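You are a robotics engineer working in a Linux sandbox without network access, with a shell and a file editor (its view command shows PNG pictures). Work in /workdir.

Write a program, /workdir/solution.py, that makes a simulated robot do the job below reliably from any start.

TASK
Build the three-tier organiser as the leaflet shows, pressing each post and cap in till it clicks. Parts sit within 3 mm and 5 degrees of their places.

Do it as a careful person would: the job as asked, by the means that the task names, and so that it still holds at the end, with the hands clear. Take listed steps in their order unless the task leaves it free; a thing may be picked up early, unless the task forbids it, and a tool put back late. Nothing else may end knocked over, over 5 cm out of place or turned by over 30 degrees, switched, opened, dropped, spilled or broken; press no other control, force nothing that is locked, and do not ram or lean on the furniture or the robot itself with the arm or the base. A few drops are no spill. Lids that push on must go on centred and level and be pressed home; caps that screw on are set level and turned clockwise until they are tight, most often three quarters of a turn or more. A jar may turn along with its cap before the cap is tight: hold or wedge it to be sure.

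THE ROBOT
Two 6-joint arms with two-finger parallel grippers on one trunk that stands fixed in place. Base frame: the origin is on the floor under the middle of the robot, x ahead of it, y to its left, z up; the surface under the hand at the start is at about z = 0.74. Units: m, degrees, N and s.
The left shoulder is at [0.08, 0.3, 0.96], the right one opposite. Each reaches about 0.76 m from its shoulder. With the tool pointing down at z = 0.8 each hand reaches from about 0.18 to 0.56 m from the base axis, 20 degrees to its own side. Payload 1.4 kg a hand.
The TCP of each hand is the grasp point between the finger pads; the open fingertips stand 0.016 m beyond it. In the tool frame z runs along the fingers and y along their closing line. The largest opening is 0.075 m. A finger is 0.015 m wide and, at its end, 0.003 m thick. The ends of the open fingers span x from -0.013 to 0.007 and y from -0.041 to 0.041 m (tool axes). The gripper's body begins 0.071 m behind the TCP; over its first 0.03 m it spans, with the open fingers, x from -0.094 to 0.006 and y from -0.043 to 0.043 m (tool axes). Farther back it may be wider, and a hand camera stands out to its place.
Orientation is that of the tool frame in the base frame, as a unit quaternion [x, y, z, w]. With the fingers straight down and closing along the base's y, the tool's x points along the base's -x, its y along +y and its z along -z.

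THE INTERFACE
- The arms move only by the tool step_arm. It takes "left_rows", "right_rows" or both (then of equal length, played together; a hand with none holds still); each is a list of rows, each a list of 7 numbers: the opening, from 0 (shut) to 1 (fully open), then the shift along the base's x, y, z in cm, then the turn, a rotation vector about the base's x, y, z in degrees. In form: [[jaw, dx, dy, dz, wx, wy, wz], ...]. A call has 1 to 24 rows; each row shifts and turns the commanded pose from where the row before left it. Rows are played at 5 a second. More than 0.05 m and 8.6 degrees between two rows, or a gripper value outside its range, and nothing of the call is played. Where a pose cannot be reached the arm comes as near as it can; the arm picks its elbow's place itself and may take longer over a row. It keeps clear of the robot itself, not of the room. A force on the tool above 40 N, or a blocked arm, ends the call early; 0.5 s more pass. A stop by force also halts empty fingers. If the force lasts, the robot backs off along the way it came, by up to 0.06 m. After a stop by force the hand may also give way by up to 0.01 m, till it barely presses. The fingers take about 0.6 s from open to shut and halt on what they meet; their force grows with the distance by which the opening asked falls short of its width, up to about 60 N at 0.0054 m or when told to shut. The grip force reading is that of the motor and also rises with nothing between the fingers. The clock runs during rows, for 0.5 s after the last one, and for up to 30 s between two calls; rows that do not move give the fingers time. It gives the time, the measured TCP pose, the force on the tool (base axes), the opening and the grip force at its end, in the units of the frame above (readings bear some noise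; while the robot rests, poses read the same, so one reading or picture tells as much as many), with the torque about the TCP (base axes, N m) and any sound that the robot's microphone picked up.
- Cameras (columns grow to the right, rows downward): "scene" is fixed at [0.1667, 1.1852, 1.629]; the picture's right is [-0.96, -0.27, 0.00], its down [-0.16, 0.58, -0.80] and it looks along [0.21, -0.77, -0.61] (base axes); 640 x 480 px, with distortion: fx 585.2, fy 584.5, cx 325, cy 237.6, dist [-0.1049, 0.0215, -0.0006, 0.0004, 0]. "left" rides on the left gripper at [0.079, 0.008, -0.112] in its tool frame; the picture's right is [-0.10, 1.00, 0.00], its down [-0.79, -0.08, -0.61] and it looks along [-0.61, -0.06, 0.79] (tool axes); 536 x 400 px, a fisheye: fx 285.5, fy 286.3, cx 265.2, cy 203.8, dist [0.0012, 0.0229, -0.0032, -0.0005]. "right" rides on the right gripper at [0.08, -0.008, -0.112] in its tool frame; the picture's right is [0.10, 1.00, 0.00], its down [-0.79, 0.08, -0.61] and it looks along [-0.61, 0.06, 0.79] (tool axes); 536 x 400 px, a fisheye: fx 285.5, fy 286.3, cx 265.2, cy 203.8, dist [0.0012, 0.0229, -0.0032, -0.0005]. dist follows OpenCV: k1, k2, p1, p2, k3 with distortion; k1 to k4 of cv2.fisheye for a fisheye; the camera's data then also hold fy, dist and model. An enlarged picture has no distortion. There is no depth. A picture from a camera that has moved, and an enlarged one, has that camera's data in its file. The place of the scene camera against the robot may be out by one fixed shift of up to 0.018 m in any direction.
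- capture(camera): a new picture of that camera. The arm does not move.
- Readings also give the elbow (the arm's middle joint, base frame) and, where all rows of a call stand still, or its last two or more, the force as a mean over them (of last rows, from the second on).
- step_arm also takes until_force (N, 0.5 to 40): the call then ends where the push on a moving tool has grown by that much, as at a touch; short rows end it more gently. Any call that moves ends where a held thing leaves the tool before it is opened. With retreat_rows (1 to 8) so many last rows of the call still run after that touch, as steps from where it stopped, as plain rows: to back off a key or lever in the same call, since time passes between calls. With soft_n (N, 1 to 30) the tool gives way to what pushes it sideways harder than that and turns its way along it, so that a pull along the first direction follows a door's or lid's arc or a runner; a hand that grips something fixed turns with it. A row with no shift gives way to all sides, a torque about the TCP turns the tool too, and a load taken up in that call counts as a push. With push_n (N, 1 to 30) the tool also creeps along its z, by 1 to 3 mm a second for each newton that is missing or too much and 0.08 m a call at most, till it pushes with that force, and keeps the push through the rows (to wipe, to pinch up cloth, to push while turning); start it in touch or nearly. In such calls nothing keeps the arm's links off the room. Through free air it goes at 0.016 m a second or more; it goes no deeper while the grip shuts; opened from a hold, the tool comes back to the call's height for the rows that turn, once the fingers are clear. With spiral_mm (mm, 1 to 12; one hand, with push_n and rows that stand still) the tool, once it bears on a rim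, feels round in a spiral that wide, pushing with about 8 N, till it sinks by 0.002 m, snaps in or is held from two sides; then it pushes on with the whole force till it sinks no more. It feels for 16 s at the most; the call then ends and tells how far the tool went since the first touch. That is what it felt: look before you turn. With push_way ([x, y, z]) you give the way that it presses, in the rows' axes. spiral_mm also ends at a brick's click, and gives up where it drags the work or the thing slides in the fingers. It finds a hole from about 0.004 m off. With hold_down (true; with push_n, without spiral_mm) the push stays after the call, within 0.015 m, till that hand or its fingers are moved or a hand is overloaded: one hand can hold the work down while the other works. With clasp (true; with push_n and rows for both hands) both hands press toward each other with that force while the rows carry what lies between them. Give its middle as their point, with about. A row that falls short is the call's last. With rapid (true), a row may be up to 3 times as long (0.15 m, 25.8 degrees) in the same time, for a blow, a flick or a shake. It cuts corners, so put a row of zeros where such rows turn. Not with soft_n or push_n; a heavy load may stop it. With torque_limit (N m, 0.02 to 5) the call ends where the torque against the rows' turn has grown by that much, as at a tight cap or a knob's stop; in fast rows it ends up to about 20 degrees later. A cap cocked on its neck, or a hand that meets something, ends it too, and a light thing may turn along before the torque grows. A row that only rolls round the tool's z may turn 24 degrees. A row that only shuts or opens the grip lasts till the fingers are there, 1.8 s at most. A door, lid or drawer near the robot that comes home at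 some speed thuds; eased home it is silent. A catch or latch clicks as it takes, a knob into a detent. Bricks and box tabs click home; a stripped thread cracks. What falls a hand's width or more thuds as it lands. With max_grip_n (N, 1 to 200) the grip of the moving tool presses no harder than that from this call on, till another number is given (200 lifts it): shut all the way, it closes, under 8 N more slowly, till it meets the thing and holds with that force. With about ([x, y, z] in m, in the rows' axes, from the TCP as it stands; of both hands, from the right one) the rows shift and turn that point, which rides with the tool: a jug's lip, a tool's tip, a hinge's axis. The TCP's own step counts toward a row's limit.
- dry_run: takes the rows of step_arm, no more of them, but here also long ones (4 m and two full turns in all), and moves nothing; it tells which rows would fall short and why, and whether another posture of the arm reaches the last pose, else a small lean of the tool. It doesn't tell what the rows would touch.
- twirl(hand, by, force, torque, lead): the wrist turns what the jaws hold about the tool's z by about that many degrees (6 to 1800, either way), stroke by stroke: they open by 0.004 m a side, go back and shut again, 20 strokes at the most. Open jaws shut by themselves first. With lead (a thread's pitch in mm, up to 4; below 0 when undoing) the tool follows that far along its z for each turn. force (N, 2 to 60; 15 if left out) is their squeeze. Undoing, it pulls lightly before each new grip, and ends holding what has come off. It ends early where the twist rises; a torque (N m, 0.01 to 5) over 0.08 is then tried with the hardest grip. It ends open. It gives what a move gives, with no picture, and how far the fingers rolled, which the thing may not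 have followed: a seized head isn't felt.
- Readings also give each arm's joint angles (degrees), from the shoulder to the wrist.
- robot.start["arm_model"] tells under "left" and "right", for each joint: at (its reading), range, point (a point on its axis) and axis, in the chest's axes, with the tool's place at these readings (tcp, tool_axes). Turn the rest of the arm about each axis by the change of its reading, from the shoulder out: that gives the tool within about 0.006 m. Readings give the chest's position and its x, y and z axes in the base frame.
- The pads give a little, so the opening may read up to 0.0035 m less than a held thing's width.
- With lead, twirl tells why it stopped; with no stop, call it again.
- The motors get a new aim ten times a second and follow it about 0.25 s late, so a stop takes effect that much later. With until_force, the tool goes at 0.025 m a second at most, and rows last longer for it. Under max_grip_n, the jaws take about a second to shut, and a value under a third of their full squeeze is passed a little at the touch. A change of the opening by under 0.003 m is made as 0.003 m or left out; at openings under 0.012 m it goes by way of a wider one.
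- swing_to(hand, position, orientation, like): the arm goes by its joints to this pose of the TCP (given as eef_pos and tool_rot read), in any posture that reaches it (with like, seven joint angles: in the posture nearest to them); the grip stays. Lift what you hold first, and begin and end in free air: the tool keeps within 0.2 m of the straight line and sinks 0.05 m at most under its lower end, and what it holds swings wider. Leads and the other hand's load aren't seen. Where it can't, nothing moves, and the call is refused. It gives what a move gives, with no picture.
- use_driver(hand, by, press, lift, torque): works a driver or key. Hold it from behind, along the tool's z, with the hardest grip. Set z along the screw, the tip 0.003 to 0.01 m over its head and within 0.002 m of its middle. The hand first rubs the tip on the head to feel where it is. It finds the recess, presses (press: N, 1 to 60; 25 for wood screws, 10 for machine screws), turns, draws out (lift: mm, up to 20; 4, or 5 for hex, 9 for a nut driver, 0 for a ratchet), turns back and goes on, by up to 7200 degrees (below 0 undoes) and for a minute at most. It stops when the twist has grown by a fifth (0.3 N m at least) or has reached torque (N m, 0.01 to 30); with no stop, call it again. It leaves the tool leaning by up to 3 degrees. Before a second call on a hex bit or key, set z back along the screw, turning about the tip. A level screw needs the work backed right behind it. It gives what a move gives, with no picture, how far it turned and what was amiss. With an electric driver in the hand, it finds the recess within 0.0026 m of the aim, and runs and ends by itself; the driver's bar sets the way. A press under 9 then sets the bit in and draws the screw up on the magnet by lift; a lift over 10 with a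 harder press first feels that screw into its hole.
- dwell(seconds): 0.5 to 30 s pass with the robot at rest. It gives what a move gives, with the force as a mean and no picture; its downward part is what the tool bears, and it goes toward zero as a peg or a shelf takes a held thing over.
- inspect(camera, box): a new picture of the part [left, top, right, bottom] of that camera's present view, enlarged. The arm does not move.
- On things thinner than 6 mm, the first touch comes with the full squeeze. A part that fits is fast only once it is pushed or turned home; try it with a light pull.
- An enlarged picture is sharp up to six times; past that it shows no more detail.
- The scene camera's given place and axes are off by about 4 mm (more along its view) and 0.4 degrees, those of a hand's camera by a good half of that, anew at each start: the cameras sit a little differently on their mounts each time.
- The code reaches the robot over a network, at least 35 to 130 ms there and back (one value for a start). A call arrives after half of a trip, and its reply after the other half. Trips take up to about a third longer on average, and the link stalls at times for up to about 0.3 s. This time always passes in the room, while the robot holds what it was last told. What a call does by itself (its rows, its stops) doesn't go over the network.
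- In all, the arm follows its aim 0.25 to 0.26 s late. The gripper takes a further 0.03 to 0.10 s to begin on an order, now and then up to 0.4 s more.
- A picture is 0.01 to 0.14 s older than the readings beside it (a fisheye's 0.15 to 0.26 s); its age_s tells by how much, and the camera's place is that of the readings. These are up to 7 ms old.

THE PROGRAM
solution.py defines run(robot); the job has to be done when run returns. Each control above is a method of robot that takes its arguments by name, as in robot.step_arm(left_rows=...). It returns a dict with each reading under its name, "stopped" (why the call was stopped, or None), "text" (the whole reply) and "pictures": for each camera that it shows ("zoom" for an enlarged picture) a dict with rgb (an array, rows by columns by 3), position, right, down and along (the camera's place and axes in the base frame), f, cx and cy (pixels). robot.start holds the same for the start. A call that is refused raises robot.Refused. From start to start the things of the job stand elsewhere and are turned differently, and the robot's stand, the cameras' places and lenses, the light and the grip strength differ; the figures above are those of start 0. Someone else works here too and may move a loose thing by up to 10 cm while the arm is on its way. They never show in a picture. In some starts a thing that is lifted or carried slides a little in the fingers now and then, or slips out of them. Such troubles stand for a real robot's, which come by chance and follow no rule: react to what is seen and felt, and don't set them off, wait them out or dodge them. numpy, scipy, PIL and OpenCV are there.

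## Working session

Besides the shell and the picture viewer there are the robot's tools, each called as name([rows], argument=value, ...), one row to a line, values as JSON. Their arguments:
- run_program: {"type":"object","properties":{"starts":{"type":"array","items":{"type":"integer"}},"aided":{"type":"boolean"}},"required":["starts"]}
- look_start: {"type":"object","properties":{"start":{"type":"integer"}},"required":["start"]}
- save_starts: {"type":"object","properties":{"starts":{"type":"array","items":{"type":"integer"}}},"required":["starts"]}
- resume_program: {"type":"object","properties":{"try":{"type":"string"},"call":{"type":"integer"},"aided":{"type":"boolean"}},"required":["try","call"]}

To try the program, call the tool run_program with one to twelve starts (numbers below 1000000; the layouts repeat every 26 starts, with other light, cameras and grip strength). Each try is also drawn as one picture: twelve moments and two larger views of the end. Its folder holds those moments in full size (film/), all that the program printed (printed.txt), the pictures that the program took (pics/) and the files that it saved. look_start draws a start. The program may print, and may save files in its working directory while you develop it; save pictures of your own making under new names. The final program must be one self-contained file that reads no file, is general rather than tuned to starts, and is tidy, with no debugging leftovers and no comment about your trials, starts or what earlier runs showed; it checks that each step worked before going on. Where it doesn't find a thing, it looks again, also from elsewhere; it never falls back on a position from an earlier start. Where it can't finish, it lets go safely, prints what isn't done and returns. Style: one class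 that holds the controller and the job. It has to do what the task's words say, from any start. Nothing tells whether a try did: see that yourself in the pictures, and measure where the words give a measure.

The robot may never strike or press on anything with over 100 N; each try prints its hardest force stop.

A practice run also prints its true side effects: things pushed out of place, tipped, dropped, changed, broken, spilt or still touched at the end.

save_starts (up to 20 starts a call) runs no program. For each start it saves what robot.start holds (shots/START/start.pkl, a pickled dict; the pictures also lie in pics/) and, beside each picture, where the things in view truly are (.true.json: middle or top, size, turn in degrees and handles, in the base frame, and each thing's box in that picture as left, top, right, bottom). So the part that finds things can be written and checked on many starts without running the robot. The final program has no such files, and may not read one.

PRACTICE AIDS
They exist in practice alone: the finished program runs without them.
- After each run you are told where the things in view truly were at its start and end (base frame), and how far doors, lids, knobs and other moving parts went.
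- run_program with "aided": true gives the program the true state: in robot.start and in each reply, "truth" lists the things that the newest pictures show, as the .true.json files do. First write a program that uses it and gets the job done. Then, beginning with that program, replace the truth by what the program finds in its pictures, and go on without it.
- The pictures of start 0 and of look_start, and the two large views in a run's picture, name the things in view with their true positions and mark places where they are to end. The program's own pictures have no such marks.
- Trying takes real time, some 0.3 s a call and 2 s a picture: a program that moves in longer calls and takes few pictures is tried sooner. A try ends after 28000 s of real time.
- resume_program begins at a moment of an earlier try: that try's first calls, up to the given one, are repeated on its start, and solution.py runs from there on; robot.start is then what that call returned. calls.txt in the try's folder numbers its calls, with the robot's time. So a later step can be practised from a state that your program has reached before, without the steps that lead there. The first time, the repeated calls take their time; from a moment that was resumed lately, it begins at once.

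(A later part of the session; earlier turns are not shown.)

```bash
cd /workdir; ls -la . src runs; wc -l src/*.py
```

```text
.:
total 40820
drwxr-xr-x  7 agent agent     4096 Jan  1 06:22 .
drwxr-xr-x 22 root  root      4096 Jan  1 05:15 ..
-rw-r--r--  1 agent agent    58412 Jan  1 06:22 _all.py
-rw-r--r--  1 agent agent 41577266 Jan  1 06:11 c1.pkl
-rw-r--r--  1 agent agent     1192 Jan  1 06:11 c1.py
-rw-r--r--  1 agent agent     1463 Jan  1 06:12 c2.py
-rw-r--r--  1 agent agent    29326 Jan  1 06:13 c3.pkl
-rw-r--r--  1 agent agent      766 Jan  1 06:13 c3.py
-rw-r--r--  1 agent agent     2419 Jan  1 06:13 c4.py
-rw-r--r--  1 agent agent      855 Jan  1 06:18 c5.py
-rw-r--r--  1 agent agent      904 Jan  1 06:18 col.py
-rw-r--r--  1 agent agent     1200 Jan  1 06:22 dev.py
-rw-r--r--  1 agent agent      577 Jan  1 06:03 e1.py
-rw-r--r--  1 agent agent     1302 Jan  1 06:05 e2.py
-rw-r--r--  1 agent agent     1128 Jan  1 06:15 e3.py
-rw-r--r--  1 agent agent     3042 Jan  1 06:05 exp_common.py
-rw-r--r--  1 agent agent     1068 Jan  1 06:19 fin.py
-rw-r--r--  1 agent agent     1321 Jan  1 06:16 g1.py
-rw-r--r--  1 agent agent      949 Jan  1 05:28 k0.py
-rw-r--r--  1 agent agent      572 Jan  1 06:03 k1.py
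-rw-r--r--  1 agent agent      745 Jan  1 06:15 k2.py
-rw-r--r--  1 agent agent     1070 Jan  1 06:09 m1.py
-rw-r--r--  1 agent agent      584 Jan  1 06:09 mont.py
drwxr-xr-x  2 agent agent     4096 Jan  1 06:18 pics
drwxr-xr-x  6 agent agent     4096 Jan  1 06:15 runs
drwxr-xr-x 28 agent agent     4096 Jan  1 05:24 shots
-rw-r--r--  1 agent agent     9014 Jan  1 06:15 solution.py
drwxr-xr-x  2 agent agent     4096 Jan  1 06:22 src
drwxr-xr-x  3 agent agent     4096 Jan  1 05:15 start0
-rw-r--r--  1 agent agent      514 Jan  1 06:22 sv.py
-rw-r--r--  1 agent agent      878 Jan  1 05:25 truth.py

runs:
total 24
drwxr-xr-x 6 agent agent 4096 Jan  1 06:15 .
drwxr-xr-x 7 agent agent 4096 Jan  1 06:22 ..
drwxr-xr-x 4 agent agent 4096 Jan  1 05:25 003_start19
drwxr-xr-x 4 agent agent 4096 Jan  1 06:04 004_start19
drwxr-xr-x 4 agent agent 4096 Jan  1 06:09 005_start19
drwxr-xr-x 4 agent agent 4096 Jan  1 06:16 006_start19

src:
total 80
drwxr-xr-x 2 agent agent  4096 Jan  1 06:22 .
drwxr-xr-x 7 agent agent  4096 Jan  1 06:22 ..
-rw-r--r-- 1 agent agent  5732 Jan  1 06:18 a_base.py
-rw-r--r-- 1 agent agent 13668 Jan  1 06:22 b_shapes.py
-rw-r--r-- 1 agent agent  8104 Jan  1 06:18 c_vision.py
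-rw-r--r-- 1 agent agent  4288 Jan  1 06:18 d_calib.py
-rw-r--r-- 1 agent agent  7183 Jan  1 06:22 e_world.py
-rw-r--r-- 1 agent agent  6365 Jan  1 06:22 f_control.py
-rw-r--r-- 1 agent agent 13072 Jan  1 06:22 g_see.py
  166 src/a_base.py
  259 src/b_shapes.py
  151 src/c_vision.py
   97 src/d_calib.py
  148 src/e_world.py
  130 src/f_control.py
  233 src/g_see.py
 1184 total
```

```bash
cd /workdir; cat src/a_base.py src/b_shapes.py
```

```text
"""Builds the three-tier organiser: cream tray, long posts, green tray, short posts, blue tray, caps."""
import math

import cv2
import numpy as np
from scipy.spatial.transform import Rotation

X, Y, Z = np.eye(3)
HANDS = ("left", "right")
SIDE = {"left": 1.0, "right": -1.0}
TABLE = 0.74


# ---------------------------------------------------------------- rigid motions

def unit(v):
    v = np.asarray(v, float)
    return v / (np.linalg.norm(v, axis=-1, keepdims=True) + 1e-12)


def turn(vector):
    """Rotation matrix of a rotation vector in radians."""
    return cv2.Rodrigues(np.asarray(vector, float).reshape(3, 1))[0]


def turn_of(matrix):
    """Rotation vector of a rotation matrix."""
    return Rotation.from_matrix(matrix[:3, :3]).as_rotvec()


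def spin(axis, degrees):
    return turn(np.asarray(axis, float) * math.radians(degrees))


def frame(rotation=None, position=(0.0, 0.0, 0.0)):
    out = np.eye(4)
    if rotation is not None:
        out[:3, :3] = rotation
    out[:3, 3] = position
    return out


def spins(axis, radians):
    """Rotation matrices (n, 3, 3) about one unit axis."""
    cross = np.cross(np.eye(3), axis)
    radians = np.asarray(radians, float)[:, None, None]
    return np.eye(3) + np.sin(radians) * cross + (1 - np.cos(radians)) * (cross @ cross)


def frames(rotations, positions):
    out = np.tile(np.eye(4), (len(rotations), 1, 1))
    out[:, :3, :3], out[:, :3, 3] = rotations, positions
    return out


def inverse(pose):
    return frame(pose[:3, :3].T, -pose[:3, :3].T @ pose[:3, 3])


def apply(pose, points):
    return np.asarray(points, float) @ pose[:3, :3].T + pose[:3, 3]


def shifted(pose, shift):
    return frame(pose[:3, :3], pose[:3, 3] + shift)


def angle_between(a, b):
    return math.degrees(math.acos(float(np.clip(unit(a) @ unit(b), -1.0, 1.0))))


def aligning(a, b):
    """The smallest rotation that takes direction a to direction b."""
    a, b = unit(a), unit(b)
    axis = np.cross(a, b)
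    if np.linalg.norm(axis) < 1e-9:
        axis = np.cross(a, X if abs(a[0]) < 0.9 else Y)
    return spin(unit(axis), angle_between(a, b))


def apart(a, b):
    """Distance and angle (degrees) between two poses."""
    return (float(np.linalg.norm(a[:3, 3] - b[:3, 3])),
            math.degrees(np.linalg.norm(turn_of(a[:3, :3] @ b[:3, :3].T))))


def blend(a, b, share):
    return frame(turn(share * turn_of(b[:3, :3] @ a[:3, :3].T)) @ a[:3, :3],
                 a[:3, 3] + share * (b[:3, 3] - a[:3, 3]))


def nudged(pose, change):
    """The pose shifted and turned along its own axes by a six-vector."""
    return pose @ frame(turn(change[3:]), change[:3])


def change_between(pose, other):
    step = inverse(pose) @ other
    return np.r_[step[:3, 3], turn_of(step)]


def yaw_of(pose):
    return math.degrees(math.atan2(pose[1, 0], pose[0, 0]))


def wrap(degrees, period=360.0):
    return (degrees + period / 2) % period - period / 2


# ---------------------------------------------------------------- arm kinematics
# Joint vectors have six angles in degrees, without the model's idle third joint.

UPPER_ARM, FOREARM, FOREARM_BEND = 0.264, math.hypot(0.245, 0.06), math.atan2(0.06, 0.245)
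WRIST_LINK = 0.074
WRIST_IN_TOOL = np.array([-0.044, 0.0, -0.1663])
LOW = np.array([-148.0, -88.0, 28.0, -88.0, 2.0, -118.0])
HIGH = np.array([173.0, 118.0, 175.0, 88.0, 178.0, 118.0])


def arm_base(hand):
    return np.array([0.06, 0.3 * SIDE[hand], 0.96])


def arm_chain(hand, q):
    """Tool poses (n, 4, 4), and the places and axes of the six joints (n, 6, 3), for joint vectors."""
    q = np.radians(np.asarray(q, float).reshape(-1, 6))
    s = SIDE[hand]
    rot, place = np.eye(3), arm_base(hand)
    places, axes = [], []
    for axis, angle, link in ((-s * Z, q[:, 0], (0.02, 0, 0)), (Y, q[:, 1], (0, 0, UPPER_ARM)),
                              (Y, q[:, 2] - math.pi / 2, (0.245, 0, 0.06)),
                              (Y, q[:, 3] - math.pi / 2, (0, 0, -WRIST_LINK)),
                              (s * X, q[:, 4] - math.pi / 2, (0, 0, 0)),
                              (s * Z, q[:, 5], WRIST_IN_TOOL * [1, -1, 1])):
        rot = rot @ spins(axis, angle)
        places.append(np.broadcast_to(place, (len(q), 3)))
        axes.append(rot @ axis)
        place = place + rot @ link
    return frames(rot * [-1, 1, -1], place), np.stack(places, 1), np.stack(axes, 1)


def arm_solve(hand, poses):
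    """Elbow-up joint vectors (n, 6) for tool poses; beyond its reach the arm comes out stretched."""
    poses = np.asarray(poses).reshape(-1, 4, 4)
    s = SIDE[hand]
    rot = poses[:, :3, :3]
    w = poses[:, :3, 3] + rot @ WRIST_IN_TOOL - arm_base(hand)
    heading = np.arctan2(w[:, 1], w[:, 0])
    out = np.stack([np.cos(heading), np.sin(heading), 0 * heading], 1)
    z = rot[:, :, 2]
    roll = np.arcsin(np.clip((z * np.cross(Z, out)).sum(1), -1, 1))
    lean = np.arctan2((z * out).sum(1), -z[:, 2])
    axis = out * np.cos(lean)[:, None] + Z * np.sin(lean)[:, None]
    twist = np.arctan2(-(rot[:, :, 1] * axis).sum(1), -(rot[:, :, 0] * axis).sum(1))
    r = np.hypot(w[:, 0], w[:, 1]) - 0.02 - WRIST_LINK * np.sin(lean)
    h = w[:, 2] + WRIST_LINK * np.cos(lean)
    bend = np.arccos(np.clip((r * r + h * h - UPPER_ARM ** 2 - FOREARM ** 2) / (2 * UPPER_ARM * FOREARM), -1, 1))
    q2 = np.arctan2(r, h) - np.arctan2(FOREARM * np.sin(bend), UPPER_ARM + FOREARM * np.cos(bend))
    q3 = bend + FOREARM_BEND
    return np.degrees(np.stack([-s * heading, q2, q3, math.pi - lean - q2 - q3, math.pi / 2 + s * roll,
                                s * twist], 1))


def joint_room(q):
    """Degrees from the nearest joint limit; an almost stretched elbow counts as a limit."""
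    return np.minimum(q - LOW, HIGH - q).min(-1)


# ---------------------------------------------------------------- shapes of the parts

PEG, PEG_RADIUS, BODY_RADIUS, KNOB_RADIUS = 0.014, 0.006, 0.009, 0.0113
TOP_PEG, COLLAR = 0.012, 0.004
POST_LENGTH = {"long": 0.106, "short": 0.081}
CAP_PEG, CAP_LENGTH = 0.012, 0.027
TRAY_HEIGHT, WALL_HEIGHT, WALL, FLOOR, FOOT = 0.030, 0.0255, 0.0028, 0.0028, 0.008
SOCKETS = np.array([[0.0877, 0.0547, 0], [-0.0877, 0.0547, 0], [-0.0877, -0.0547, 0], [0.0877, -0.0547, 0]])
GRID = (0.01795, 0.01795)
WALLS = (0.0877, 0.0547)
BORE, MOUTH, MOUTH_DEPTH, PERFORATION = 0.0063, 0.0083, 0.002, 0.003
HOLDER_SIZE, HOLDER_HOLE = np.array([0.28, 0.056, 0.021]), 0.0069
HOLDER_HOLES = np.array([[0.048 * (i - 2.5), 0.0, HOLDER_SIZE[2]] for i in range(6)])


class Shape:
    """A rigid thing made of upright cylinders and boxes, with the edges that a camera sees on it.

    A crease is a sample of an edge between two faces: point, tangent, the two faces' normals, weight.
    A flank is a cone's side, whose outline depends on the viewpoint: x, y, z0, r0, z1, r1.
    """

    def __init__(self):
        self.cylinders, self.boxes = np.zeros((0, 5)), np.zeros((0, 6))
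        self.creases, self.flanks = np.zeros((0, 13)), np.zeros((0, 6))

    def add_creases(self, points, tangents, first, second, weight):
        columns = [np.broadcast_to(v, points.shape) for v in (points, tangents, first, second)]
        self.creases = np.vstack([self.creases, np.column_stack(columns + [np.full(len(points), weight)])])

    def add_ring(self, centre, radius, first, second, count, weight=1.0):
        """A circular edge; its faces' normals are given as (outward, upward)."""
        a = (np.arange(count) + 0.5) * 2 * math.pi / count
        out = np.column_stack([np.cos(a), np.sin(a), 0 * a])
        self.add_creases(centre + radius * out, np.cross(Z, out), first[0] * out + first[1] * Z,
                         second[0] * out + second[1] * Z, weight)

    def add_line(self, a, b, first, second, weight=1.0):
        a, b = np.asarray(a, float), np.asarray(b, float)
        share = np.linspace(0.03, 0.97, max(3, int(np.linalg.norm(b - a) / 0.004)))[:, None]
        self.add_creases(a + share * (b - a), unit(b - a), first, second, weight)

    def add_turned(self, profile, centre=(0.0, 0.0, 0.0), count=32):
        """A solid of revolution; the profile lists (z, radius) from below, from the axis to the axis."""
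        centre = np.asarray(centre, float)
        normals = [unit([b[0] - a[0], a[1] - b[1]]) for a, b in zip(profile, profile[1:])]
        for (z, r), before, after in zip(profile[1:], normals, normals[1:]):
            convex = before[0] * after[1] - before[1] * after[0] > 0
            self.add_ring(centre + z * Z, r, before, after, count if r > 0.007 else count * 2 // 3,
                          1.0 if convex else 0.3)
        for (z0, r0), (z1, r1) in zip(profile, profile[1:]):
            if z1 > z0:
                z0, z1 = z0 + centre[2], z1 + centre[2]
                self.flanks = np.vstack([self.flanks, [*centre[:2], z0, r0, z1, r1]])
                self.cylinders = np.vstack([self.cylinders, [*centre[:2], z0, z1, min(r0, r1)]])

    def add_box(self, low, high):
        self.boxes = np.vstack([self.boxes, np.r_[low, high]])

    def joined(self, other, shift):
        out = Shape()
        x, y, z = shift
        out.cylinders = np.vstack([self.cylinders, other.cylinders + [x, y, z, z, 0]])
        out.boxes = np.vstack([self.boxes, other.boxes + [x, y, z, x, y, z]])
        out.flanks = np.vstack([self.flanks, other.flanks + [x, y, z, 0, z, 0]])
        out.creases = np.vstack([self.creases, other.creases + np.r_[x, y, z, np.zeros(10)]])
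        return out

    def hides(self, eye, points, grow=-0.0003):
        """Which lines of sight from the eye to the points pass through the solid."""
        ray = points - eye
        ray = np.where(np.abs(ray) < 1e-9, 1e-9, ray)[:, None, :]
        hidden = np.zeros(len(points), bool)
        if len(self.boxes):
            a, b = (self.boxes[:, :3] - grow - eye) / ray, (self.boxes[:, 3:] + grow - eye) / ray
            enter, leave = np.minimum(a, b).max(2), np.maximum(a, b).min(2)
            hidden |= (np.maximum(enter, 0) < np.minimum(leave, 1)).any(1)
        if len(self.cylinders):
            c = self.cylinders
            off = eye[:2] - c[:, :2]
            square, mixed = (ray[..., :2] ** 2).sum(2), (ray[..., :2] * off).sum(2)
            root = np.sqrt(np.maximum(mixed ** 2 - square * ((off ** 2).sum(1) - (c[:, 4] + grow) ** 2), 0))
            a, b = (c[:, 2] - grow - eye[2]) / ray[..., 2], (c[:, 3] + grow - eye[2]) / ray[..., 2]
            enter = np.maximum((-mixed - root) / square, np.minimum(a, b))
            leave = np.minimum((-mixed + root) / square, np.maximum(a, b))
            hidden |= (np.maximum(enter, 0) < np.minimum(leave, 1)).any(1)
        return hidden

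    def edges(self, eye):
        """Visible edge samples: points, tangents, outward directions (zero on inner edges), weights."""
        c = self.creases
        sight = unit(eye - c[:, :3])
        first, second = (c[:, 6:9] * sight).sum(1), (c[:, 9:12] * sight).sum(1)
        outline = first * second < 0
        outward = (c[:, 6:9] + c[:, 9:12]) * outline[:, None]
        seen = np.maximum(first, second) > 0.05
        rows = [np.column_stack([c[:, :6], outward, c[:, 12] * np.where(outline, 1.0, 0.4)])[seen]]
        for x, y, z0, r0, z1, r1 in self.flanks:
            off = eye - [x, y, z0]
            cosine = (r0 + off[2] * (r1 - r0) / (z1 - z0)) / (math.hypot(off[0], off[1]) + 1e-9)
            if abs(cosine) < 0.98:
                count = max(1, int((z1 - z0) / 0.0015))
                share = ((np.arange(count) + 0.5) / count)[:, None]
                for sign in (-1, 1):
                    angle = math.atan2(off[1], off[0]) + sign * math.acos(cosine)
                    out = np.array([math.cos(angle), math.sin(angle), 0])
                    a, b = [x, y, z0] + r0 * out, [x, y, z1] + r1 * out
                    rows.append(np.column_stack([a + share * (b - a),
                                                 np.tile(np.r_[unit(b - a), out, 1.0], (count, 1))]))
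        rows = np.vstack(rows)
        rows = rows[~self.hides(eye, rows[:, :3])]
        return rows[:, :3], rows[:, 3:6], rows[:, 6:9], rows[:, 9]

    def gap(self, points):
        """Signed distance of points from the solid."""
        p = points[:, None, :]
        best = np.full(len(points), 1.0)
        if len(self.boxes):
            d = np.maximum(self.boxes[:, :3] - p, p - self.boxes[:, 3:])
            best = np.minimum(best, (np.linalg.norm(np.maximum(d, 0), axis=2) + np.minimum(d.max(2), 0)).min(1))
        if len(self.cylinders):
            c = self.cylinders
            radial = np.hypot(p[..., 0] - c[:, 0], p[..., 1] - c[:, 1]) - c[:, 4]
            axial = np.maximum(c[:, 2] - p[..., 2], p[..., 2] - c[:, 3])
            d = np.hypot(np.maximum(radial, 0), np.maximum(axial, 0)) + np.minimum(np.maximum(radial, axial), 0)
            best = np.minimum(best, d.min(1))
        return best


def post_shape(length):
    """A post, with its origin at the tip of its lower peg."""
    seat = length - TOP_PEG
    shape = Shape()
    shape.add_turned([(0, 0), (0, 0.0045), (0.0015, PEG_RADIUS), (PEG, PEG_RADIUS), (PEG, BODY_RADIUS),
                      (seat - COLLAR, BODY_RADIUS), (seat - COLLAR, 0.011), (seat, 0.011), (seat, PEG_RADIUS),
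                      (length - 0.004, PEG_RADIUS), (length, 0.0037), (length, 0)])
    return shape


def cap_shape():
    """A cap, with its origin at the tip of its peg."""
    shape = Shape()
    shape.add_turned([(0, 0), (0, 0.0045), (0.0015, PEG_RADIUS), (CAP_PEG, PEG_RADIUS), (CAP_PEG, KNOB_RADIUS),
                      (0.022, KNOB_RADIUS), (CAP_LENGTH, 0.008), (CAP_LENGTH, 0)])
    return shape


def tray_shape(feet):
    """A tray, with its origin in the middle of its underside."""
    shape = Shape()
    for socket in SOCKETS:
        shape.add_turned([(0, 0), (0, KNOB_RADIUS), (TRAY_HEIGHT, KNOB_RADIUS), (TRAY_HEIGHT, 0)], socket)
        shape.cylinders[-1, 3] -= MOUTH_DEPTH
        shape.add_ring(socket + TRAY_HEIGHT * Z, MOUTH, (0, 1), (-0.7, 0.7), 24, 0.5)
        shape.add_ring(socket + (TRAY_HEIGHT - MOUTH_DEPTH) * Z, BORE, (-0.7, 0.7), (-1, 0), 24, 1.5)
        if feet:
            shape.cylinders = np.vstack([shape.cylinders, [*socket[:2], -FOOT, 0, 0.0105]])
    shape.add_box([-WALLS[0], -WALLS[1], 0], [WALLS[0], WALLS[1], FLOOR])
    for out, along, reach, half in ((X, Y, WALLS[0], WALLS[1]), (Y, X, WALLS[1], WALLS[0])):
        for out in (out, -out):
            a, b = out * reach - along * (half - 0.012), out * reach + along * (half - 0.012)
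            corners = np.array([a - out * WALL / 2, b + out * WALL / 2 + WALL_HEIGHT * Z])
            shape.add_box(corners.min(0), corners.max(0))
            for face, z, normal in ((out, WALL_HEIGHT, Z), (-out, WALL_HEIGHT, Z), (out, 0, -Z)):
                shift = face * WALL / 2 + z * Z
                shape.add_line(a + shift, b + shift, face, normal, 0.6)
    for i in range(-4, 5):
        for j in range(-2, 3):
            if abs(i) + abs(j) < 6:
                shape.add_ring(np.array([GRID[0] * i, GRID[1] * j, FLOOR]), PERFORATION, (0, 1), (-1, 0), 10)
    return shape


def holder_shape():
    """A post holder, with its origin in the middle of its underside."""
    shape = Shape()
    half = HOLDER_SIZE / 2
    shape.add_box([-half[0], -half[1], 0], [half[0], half[1], HOLDER_SIZE[2]])
    for out, along in ((X, Y), (-X, Y), (Y, X), (-Y, X)):
        for z, normal, weight in ((HOLDER_SIZE[2], Z, 0.6), (0, -Z, 0.2)):
            middle = out * half + z * Z
            shape.add_line(middle - along * half, middle + along * half, out, normal, weight)
    for hole in HOLDER_HOLES:
        shape.add_ring(hole, HOLDER_HOLE, (0, 1), (-1, 0), 24, 1.5)
    return shape


SHAPES = {"cream": tray_shape(True), "green": tray_shape(False), "blue": tray_shape(False),
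          "long": post_shape(POST_LENGTH["long"]), "short": post_shape(POST_LENGTH["short"]),
          "cap": cap_shape(), "holder": holder_shape()}


# ---------------------------------------------------------------- shape of the gripper, in the tool frame

FULL_OPENING, FINGERTIP = 0.075, 0.016


def finger_section(z):
    """A finger's far x, and how far its inner and outer face stand out from the opening, at tool z."""
    return (np.interp(z, [-0.058, -0.048, -0.033, FINGERTIP], [-0.097, -0.070, -0.048, -0.005]),
            np.interp(z, [-0.07, FINGERTIP], [0.003, 0.0]),
            np.interp(z, [-0.06, -0.012, FINGERTIP], [0.027, 0.0085, 0.003]))


def gripper_shape(opening):
    shape = Shape()
    shape.add_box([-0.094, -0.045, -0.092], [0.007, 0.045, -0.068])
    shape.add_box([-0.073, -0.029, -0.2], [-0.015, 0.029, -0.092])
    levels = [FINGERTIP, 0.012, 0.007, 0.001, -0.006, -0.013, -0.02, -0.027, -0.034, -0.042, -0.05, -0.058, -0.076]
    for side in (-1, 1):
        for front, back in zip(levels, levels[1:]):
            far, _, outer = finger_section(back)
            ys = sorted(side * (opening / 2 + np.array([finger_section(front)[1], outer])))
            shape.add_box([far, ys[0], back], [0.007, ys[1], front])

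        def corner(x, z, face):
            return x, side * (opening / 2 + finger_section(z)[face]), z

        inward, slant = -side * Y, unit([-0.75, 0, 0.66])
        for _ in range(3):
            shape.add_line(corner(0.0065, 0.0155, 1), corner(0.0065, 0.0155, 2), X, Z, 2.0)
        shape.add_line(corner(0.005, FINGERTIP, 1), corner(-0.004, FINGERTIP, 1), inward, Z, 2.0)
        shape.add_line(corner(-0.006, 0.0149, 1), corner(-0.045, -0.0296, 1), inward, slant)
        for front, back in ((0.014, -0.012), (-0.012, -0.045)):
            shape.add_line(corner(0.006, front, 2), corner(0.006, back, 2), X, -inward)
    return shape


def gripper_balls(hand, opening):
    """Balls (x, y, z, radius) that fill the gripper, the wrist and the hand's camera."""
    balls = [(x, y, -0.08, 0.013) for x in np.linspace(-0.083, -0.004, 5) for y in np.linspace(-0.034, 0.034, 4)]
    balls += [(x, 0.004 * SIDE[hand], -0.122, 0.009) for x in np.linspace(-0.005, 0.07, 7)]
    balls += [(-0.044, 0, -0.108, 0.033), (-0.044, 0, -0.138, 0.033), (-0.082, 0, -0.101, 0.015),
              (-0.05, 0, -0.18, 0.052), (0.087, 0.008 * SIDE[hand], -0.12, 0.018)]
    for z in (0.0145, 0.01, 0.005, -0.001, -0.008, -0.016, -0.025, -0.035, -0.047, -0.061):
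        far, inner, outer = finger_section(z)
        r = (outer - inner) / 2
        for x in np.linspace(far + r, 0.007 - r, int((0.007 - far - 2 * r) / max(0.007, 1.4 * r)) + 2):
            balls += [(x, side * (opening / 2 + inner + r), z, r) for side in (-1, 1)]
    return np.array(balls)


def part_balls(kind):
    """Balls (x, y, z, radius) that fill a part."""
    if kind == "cap":
        return np.array([(0, 0, 0.006, 0.006), (0, 0, 0.017, 0.012)])
    if kind in POST_LENGTH:
        length = POST_LENGTH[kind]
        return np.array([(0, 0, 0.006, 0.006), (0, 0, length - 0.006, 0.006)]
                        + [(0, 0, z, 0.0105) for z in np.linspace(0.022, length - 0.017, 7)])
    heights = (0.003, 0.011, 0.02) if kind == "cream" else (0.011, 0.02)
    balls = [(x, y, z, KNOB_RADIUS) for x, y, _ in SOCKETS for z in heights]
    for x in np.linspace(-WALLS[0], WALLS[0], 13):
        for y in np.linspace(-WALLS[1], WALLS[1], 8):
            rim = abs(x) == WALLS[0] or abs(y) == WALLS[1]
            balls += [(x, y, z, 0.003) for z in ((0.003, WALL_HEIGHT - 0.003) if rim else (0.003,))]
    return np.array(balls)
```

```bash
cd /workdir; cat src/c_vision.py src/d_calib.py
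```

```text
# ---------------------------------------------------------------- pictures and fitting

class View:
    """A picture with its camera; points and rays are in the camera's frame."""

    def __init__(self, picture):
        self.rgb = np.asarray(picture["rgb"])[..., :3].astype(np.float32)
        self.height, self.width = self.rgb.shape[:2]
        axes = np.column_stack([picture["right"], picture["down"], picture["along"]])
        self.pose = frame(Rotation.from_matrix(axes).as_matrix(), picture["position"])
        self.focal = np.array([picture["f"], picture.get("fy", picture["f"])], float)
        self.centre = np.array([picture["cx"], picture["cy"]], float)
        self.model = picture.get("model")
        self.dist = np.asarray(picture.get("dist", ()), float)
        self.tone = cv2.GaussianBlur(np.log(self.rgb + 30.0), (0, 0), 0.7)
        self.usable = np.ones((self.height, self.width), np.uint8)

    def project(self, points):
        p = np.asarray(points, float).reshape(-1, 3)
        if self.model == "fisheye":
            r = np.hypot(p[:, 0], p[:, 1]) + 1e-12
            t = np.minimum(np.arctan2(r, p[:, 2]), 1.6)
            k = self.dist
            s = t * t
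            xy = p[:, :2] * (t * (1 + s * (k[0] + s * (k[1] + s * (k[2] + s * k[3])))) / r)[:, None]
        else:
            xy = p[:, :2] / np.maximum(p[:, 2:], 1e-3)
            if len(self.dist):
                k1, k2, p1, p2, k3 = self.dist
                x, y = xy.T
                s = np.minimum(x * x + y * y, 1.5)
                radial = 1 + s * (k1 + s * (k2 + s * k3))
                xy = np.column_stack([x * radial + 2 * p1 * x * y + p2 * (s + 2 * x * x),
                                      y * radial + 2 * p2 * x * y + p1 * (s + 2 * y * y)])
        return xy * self.focal + self.centre

    def rays(self, pixels):
        xy = (np.asarray(pixels, float).reshape(-1, 2) - self.centre) / self.focal
        if self.model == "fisheye":
            bent = np.hypot(xy[:, 0], xy[:, 1]) + 1e-12
            t, k = bent.copy(), self.dist
            for _ in range(6):
                s = t * t
                t = bent / (1 + s * (k[0] + s * (k[1] + s * (k[2] + s * k[3]))))
            return np.column_stack([xy * (np.sin(t) / bent)[:, None], np.cos(t)])
        if len(self.dist):
            xy = cv2.undistortPoints(xy[:, None], np.eye(3), self.dist)[:, 0]
        return unit(np.column_stack([xy, np.ones(len(xy))]))

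    def shows(self, pixels, border=2):
        """Which pixels lie in the usable part of the picture."""
        u, v = np.round(pixels).astype(int).T
        inside = (u >= border) & (v >= border) & (u < self.width - border) & (v < self.height - border)
        return inside & (self.usable[np.clip(v, 0, self.height - 1), np.clip(u, 0, self.width - 1)] > 0)

    def outline(self, shape, pose, others=()):
        """The shape's edge samples that this picture shows: points, pixels, normals, sides, weights."""
        points, tangents, outward, weights = shape.edges(inverse(pose)[:3, 3])
        points, tangents, outward = apply(pose, points), tangents @ pose[:3, :3].T, outward @ pose[:3, :3].T
        pixels = self.project(points)
        keep = self.shows(pixels) & (points[:, 2] > 0.01)
        for other, place in others:
            into = inverse(place)
            keep[keep] = ~other.hides(into[:3, 3], apply(into, points[keep]), 0.0007)
        points, pixels = points[keep], pixels[keep]
        along = self.project(points + 1e-4 * tangents[keep]) - pixels
        normals = unit(along[:, ::-1] * [1, -1])
        sides = np.sign(((self.project(points + 1e-4 * outward[keep]) - pixels) * normals).sum(1))
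        return points, pixels, normals, sides, weights[keep]

    def steps(self, pixels, normals, sides, reach, tint):
        """The strongest colour steps along each normal: offsets in pixels, and strengths."""
        pitch = max(1.0, reach / 12.0)
        count = int(math.ceil(reach / pitch)) + 2
        offsets = np.arange(-count, count + 1) * pitch
        line = pixels[:, None] + offsets[None, :, None] * normals[:, None]
        across = normals[:, None, ::-1] * [1, -1] * pitch
        profile = sum(cv2.remap(self.tone, (line + k * across).astype(np.float32), None, cv2.INTER_LINEAR,
                                borderMode=cv2.BORDER_REPLICATE) for k in (-1, 0, 1)) / 3
        slope = profile[:, 2:] - profile[:, :-2]
        size = np.linalg.norm(slope, axis=2)
        a, b, c = size[:, :-2], size[:, 1:-1], size[:, 2:]
        strength = np.where((b >= a) & (b > c), b * b / (b * b + 0.08 ** 2), 0) * (0.5 + np.minimum(b, 0.5))
        if tint is not None:
            strength *= np.where((slope[:, 1:-1] @ tint) * sides[:, None] > 0, 0.25, 1.0)
        exact = offsets[2:-2] + pitch * np.clip(0.5 * (a - c) / np.minimum(a - 2 * b + c, -1e-9), -0.5, 0.5)
        best = np.argsort(-strength, axis=1)[:, :4]
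        return np.take_along_axis(exact, best, 1), np.take_along_axis(strength, best, 1)


TINTS = {"cream": np.array([0.1, 0.45, 0.45]), "green": np.array([-1.0, 1.0, 0.0]),
         "blue": np.array([-1.0, 0.0, 1.0]), "holder": np.array([1.0, 0.5, -0.7])}


def spread(shift, degrees):
    """Information matrix for standard deviations along and about a thing's own axes."""
    sigma = np.r_[np.broadcast_to(shift, 3), np.radians(np.broadcast_to(degrees, 3))]
    return np.diag(1 / sigma ** 2)


class Fit:
    """A shape's pose in the camera's frame, found from its edges.

    score is the share of the expected edges that were found, count their summed weight, and
    information what they tell about the pose.
    """

    def __init__(self, views, shape, start, prior, reach, tint=None, others=(), expected=None):
        expected = start if expected is None else expected
        self.pose, self.score, self.count, self.information = start, 0.0, 0.0, np.zeros((6, 6))
        distance = max(np.linalg.norm(start[:3, 3]), 0.08)
        finest = distance / max(v.focal[0] for v in views) * 2.5
        while True:
            found = [self.measure(v, shape, max(reach * v.focal[0] / distance, 2.5), tint, others) for v in views]
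            found = [f for f in found if f is not None]
            if not found:
                self.score = self.count = 0.0
                return
            self.solve(*(np.concatenate(column) for column in zip(*found)), prior, expected)
            if reach <= finest:
                return
            reach = max(reach * 0.55, finest)

    def measure(self, view, shape, reach, tint, others):
        points, pixels, normals, sides, weights = view.outline(shape, self.pose, others)
        if len(points) < 6:
            return None
        offsets, strengths = view.steps(pixels, normals, sides, reach, tint)
        slope = np.column_stack([((view.project(points + 1e-5 * axis) - pixels) * normals).sum(1) * 1e5
                                 for axis in self.pose[:3, :3].T])
        jacobian = np.column_stack([slope, np.cross(apply(inverse(self.pose), points), slope)])
        return jacobian, offsets, strengths, weights, np.full(len(points), reach)

    def solve(self, jacobian, offsets, strengths, weights, reach, prior, expected):
        """Weighs each sample's candidate edges by their distance, ever more narrowly."""
        change, drift = np.zeros(6), change_between(expected, self.pose)
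        for narrow in (0.6, 0.5, 0.4, 0.3, 0.25, 0.2):
            sigma = np.maximum(reach * narrow, 0.6)
            misses = offsets - (jacobian @ change)[:, None]
            likely = strengths * np.exp(-0.5 * (misses / sigma[:, None]) ** 2)
            total = likely.sum(1)
            trust = weights * total / (total + 0.15)
            pull = (likely * offsets).sum(1) / (total + 1e-9)
            weighted = jacobian * (trust / sigma ** 2 / 4)[:, None]
            self.information = weighted.T @ jacobian
            change = np.linalg.solve(self.information + prior, weighted.T @ pull - prior @ drift)
        self.pose = nudged(self.pose, change)
        self.count = float(trust.sum())
        self.score = self.count / float(weights.sum())


# ---------------------------------------------------------------- where the hands truly are

TRAYS = ("cream", "green", "blue")
PLAY = np.array([0.17, 0.03, 0.01, 0.02, 0.07, 0.04])


def tray_on_table(kind, x, y, yaw):
    return frame(spin(Z, yaw), (x, y, TABLE + (FOOT if kind == "cream" else 0.0)))


class Calibration:
    """Kalman filter over each arm's errors and the places of the trays that rest on the table.

    An arm has joint offsets (6), sag under the hand's weight (6), and a shift and turn of its base (6)
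    and of its camera (6); a tray has x, y and yaw.
    """

    ARM_SIGMA = np.r_[0.7, 1.0, 1.0, 2.0, 2.0, 3.0, 0.0, 1.0, 1.0, 2.0, 3.0, 2.0,
                      [0.005] * 3, [0.006] * 3, [0.003] * 3, [0.005] * 3]

    def __init__(self, mounts):
        self.mounts = mounts
        self.finger_shift = {hand: np.zeros(3) for hand in HANDS}
        self.slots = {"left": np.arange(24), "right": np.arange(24, 48)}
        self.slots.update({kind: np.arange(48, 51) + 3 * i for i, kind in enumerate(TRAYS)})
        self.state = np.zeros(57)
        self.covariance = np.diag(np.r_[self.ARM_SIGMA, self.ARM_SIGMA, np.ones(9)] ** 2)

    def errors(self, hand, values=None):
        e = self.state[self.slots[hand]] if values is None else values
        base = frame(None, arm_base(hand))
        return e[:6], e[6:12], nudged(base, e[12:18]) @ inverse(base), nudged(np.eye(4), e[18:])

    @staticmethod
    def load(hand, q):
        """The lever of the hand's weight about each joint."""
        poses, places, axes = arm_chain(hand, q)
        centre = poses[:, :3, 3] + poses[:, :3, :3] @ [-0.04, 0.0, -0.1]
        return (np.cross(centre[:, None] - places, -Z) * axes).sum(2)

    def flange(self, hand, q, values=None):
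        offsets, sag, base, mount = self.errors(hand, values)
        return base @ arm_chain(hand, q + offsets + sag * self.load(hand, q))[0] @ mount

    def camera(self, hand, q, values=None):
        return self.flange(hand, q, values)[0] @ self.mounts[hand]

    def camera_in_tool(self, hand):
        return shifted(self.mounts[hand], -self.finger_shift[hand])

    def tools(self, hand, q):
        return self.flange(hand, q) @ frame(None, self.finger_shift[hand])

    def solve(self, hand, poses):
        """Joint readings at which the tool truly has these poses."""
        offsets, sag, base, mount = self.errors(hand)
        q = arm_solve(hand, inverse(base) @ poses @ inverse(mount @ frame(None, self.finger_shift[hand])))
        return q - offsets - sag * self.load(hand, q - offsets)

    def tray(self, kind):
        return tray_on_table(kind, *self.state[self.slots[kind]])

    def place_tray(self, kind, pose):
        slot = self.slots[kind]
        self.state[slot] = pose[0, 3], pose[1, 3], yaw_of(pose)
        self.covariance[slot, :] = self.covariance[:, slot] = 0.0
        self.loosen_tray(kind, 0.05, 15.0)

    def loosen_tray(self, kind, shift, degrees):
        slot = self.slots[kind]
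        self.covariance[slot, slot] += np.array([shift, shift, degrees]) ** 2

    def observe(self, hand, q, kind, seen, information, gate=30.0):
        """Takes in a tray's pose in a hand's camera, unless it is too far from what was expected."""
        slot = np.r_[self.slots[hand], self.slots[kind]]

        def miss(values):
            expected = inverse(self.camera(hand, q, values[:24])) @ tray_on_table(kind, *values[24:])
            return change_between(seen, expected)

        noise = np.linalg.inv(information + spread(0.02, 10)) + np.linalg.inv(spread(0.0007, 0.2))
        state = self.state.copy()
        for _ in range(3):
            here = miss(state[slot])
            slope = np.column_stack([miss(state[slot] + step) - here for step in 1e-5 * np.eye(27)]) * 1e5
            shared = self.covariance[:, slot] @ slope.T
            weight = np.linalg.inv(slope @ shared[slot] + noise)
            surprise = -here - slope @ (self.state - state)[slot]
            state = self.state + shared @ weight @ surprise
        if surprise @ weight @ surprise > gate:
            return False
        self.state = state
        self.covariance = self.covariance - shared @ weight @ shared.T
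        self.covariance[slot[:24], slot[:24]] += (0.015 * self.ARM_SIGMA) ** 2
        return True
```

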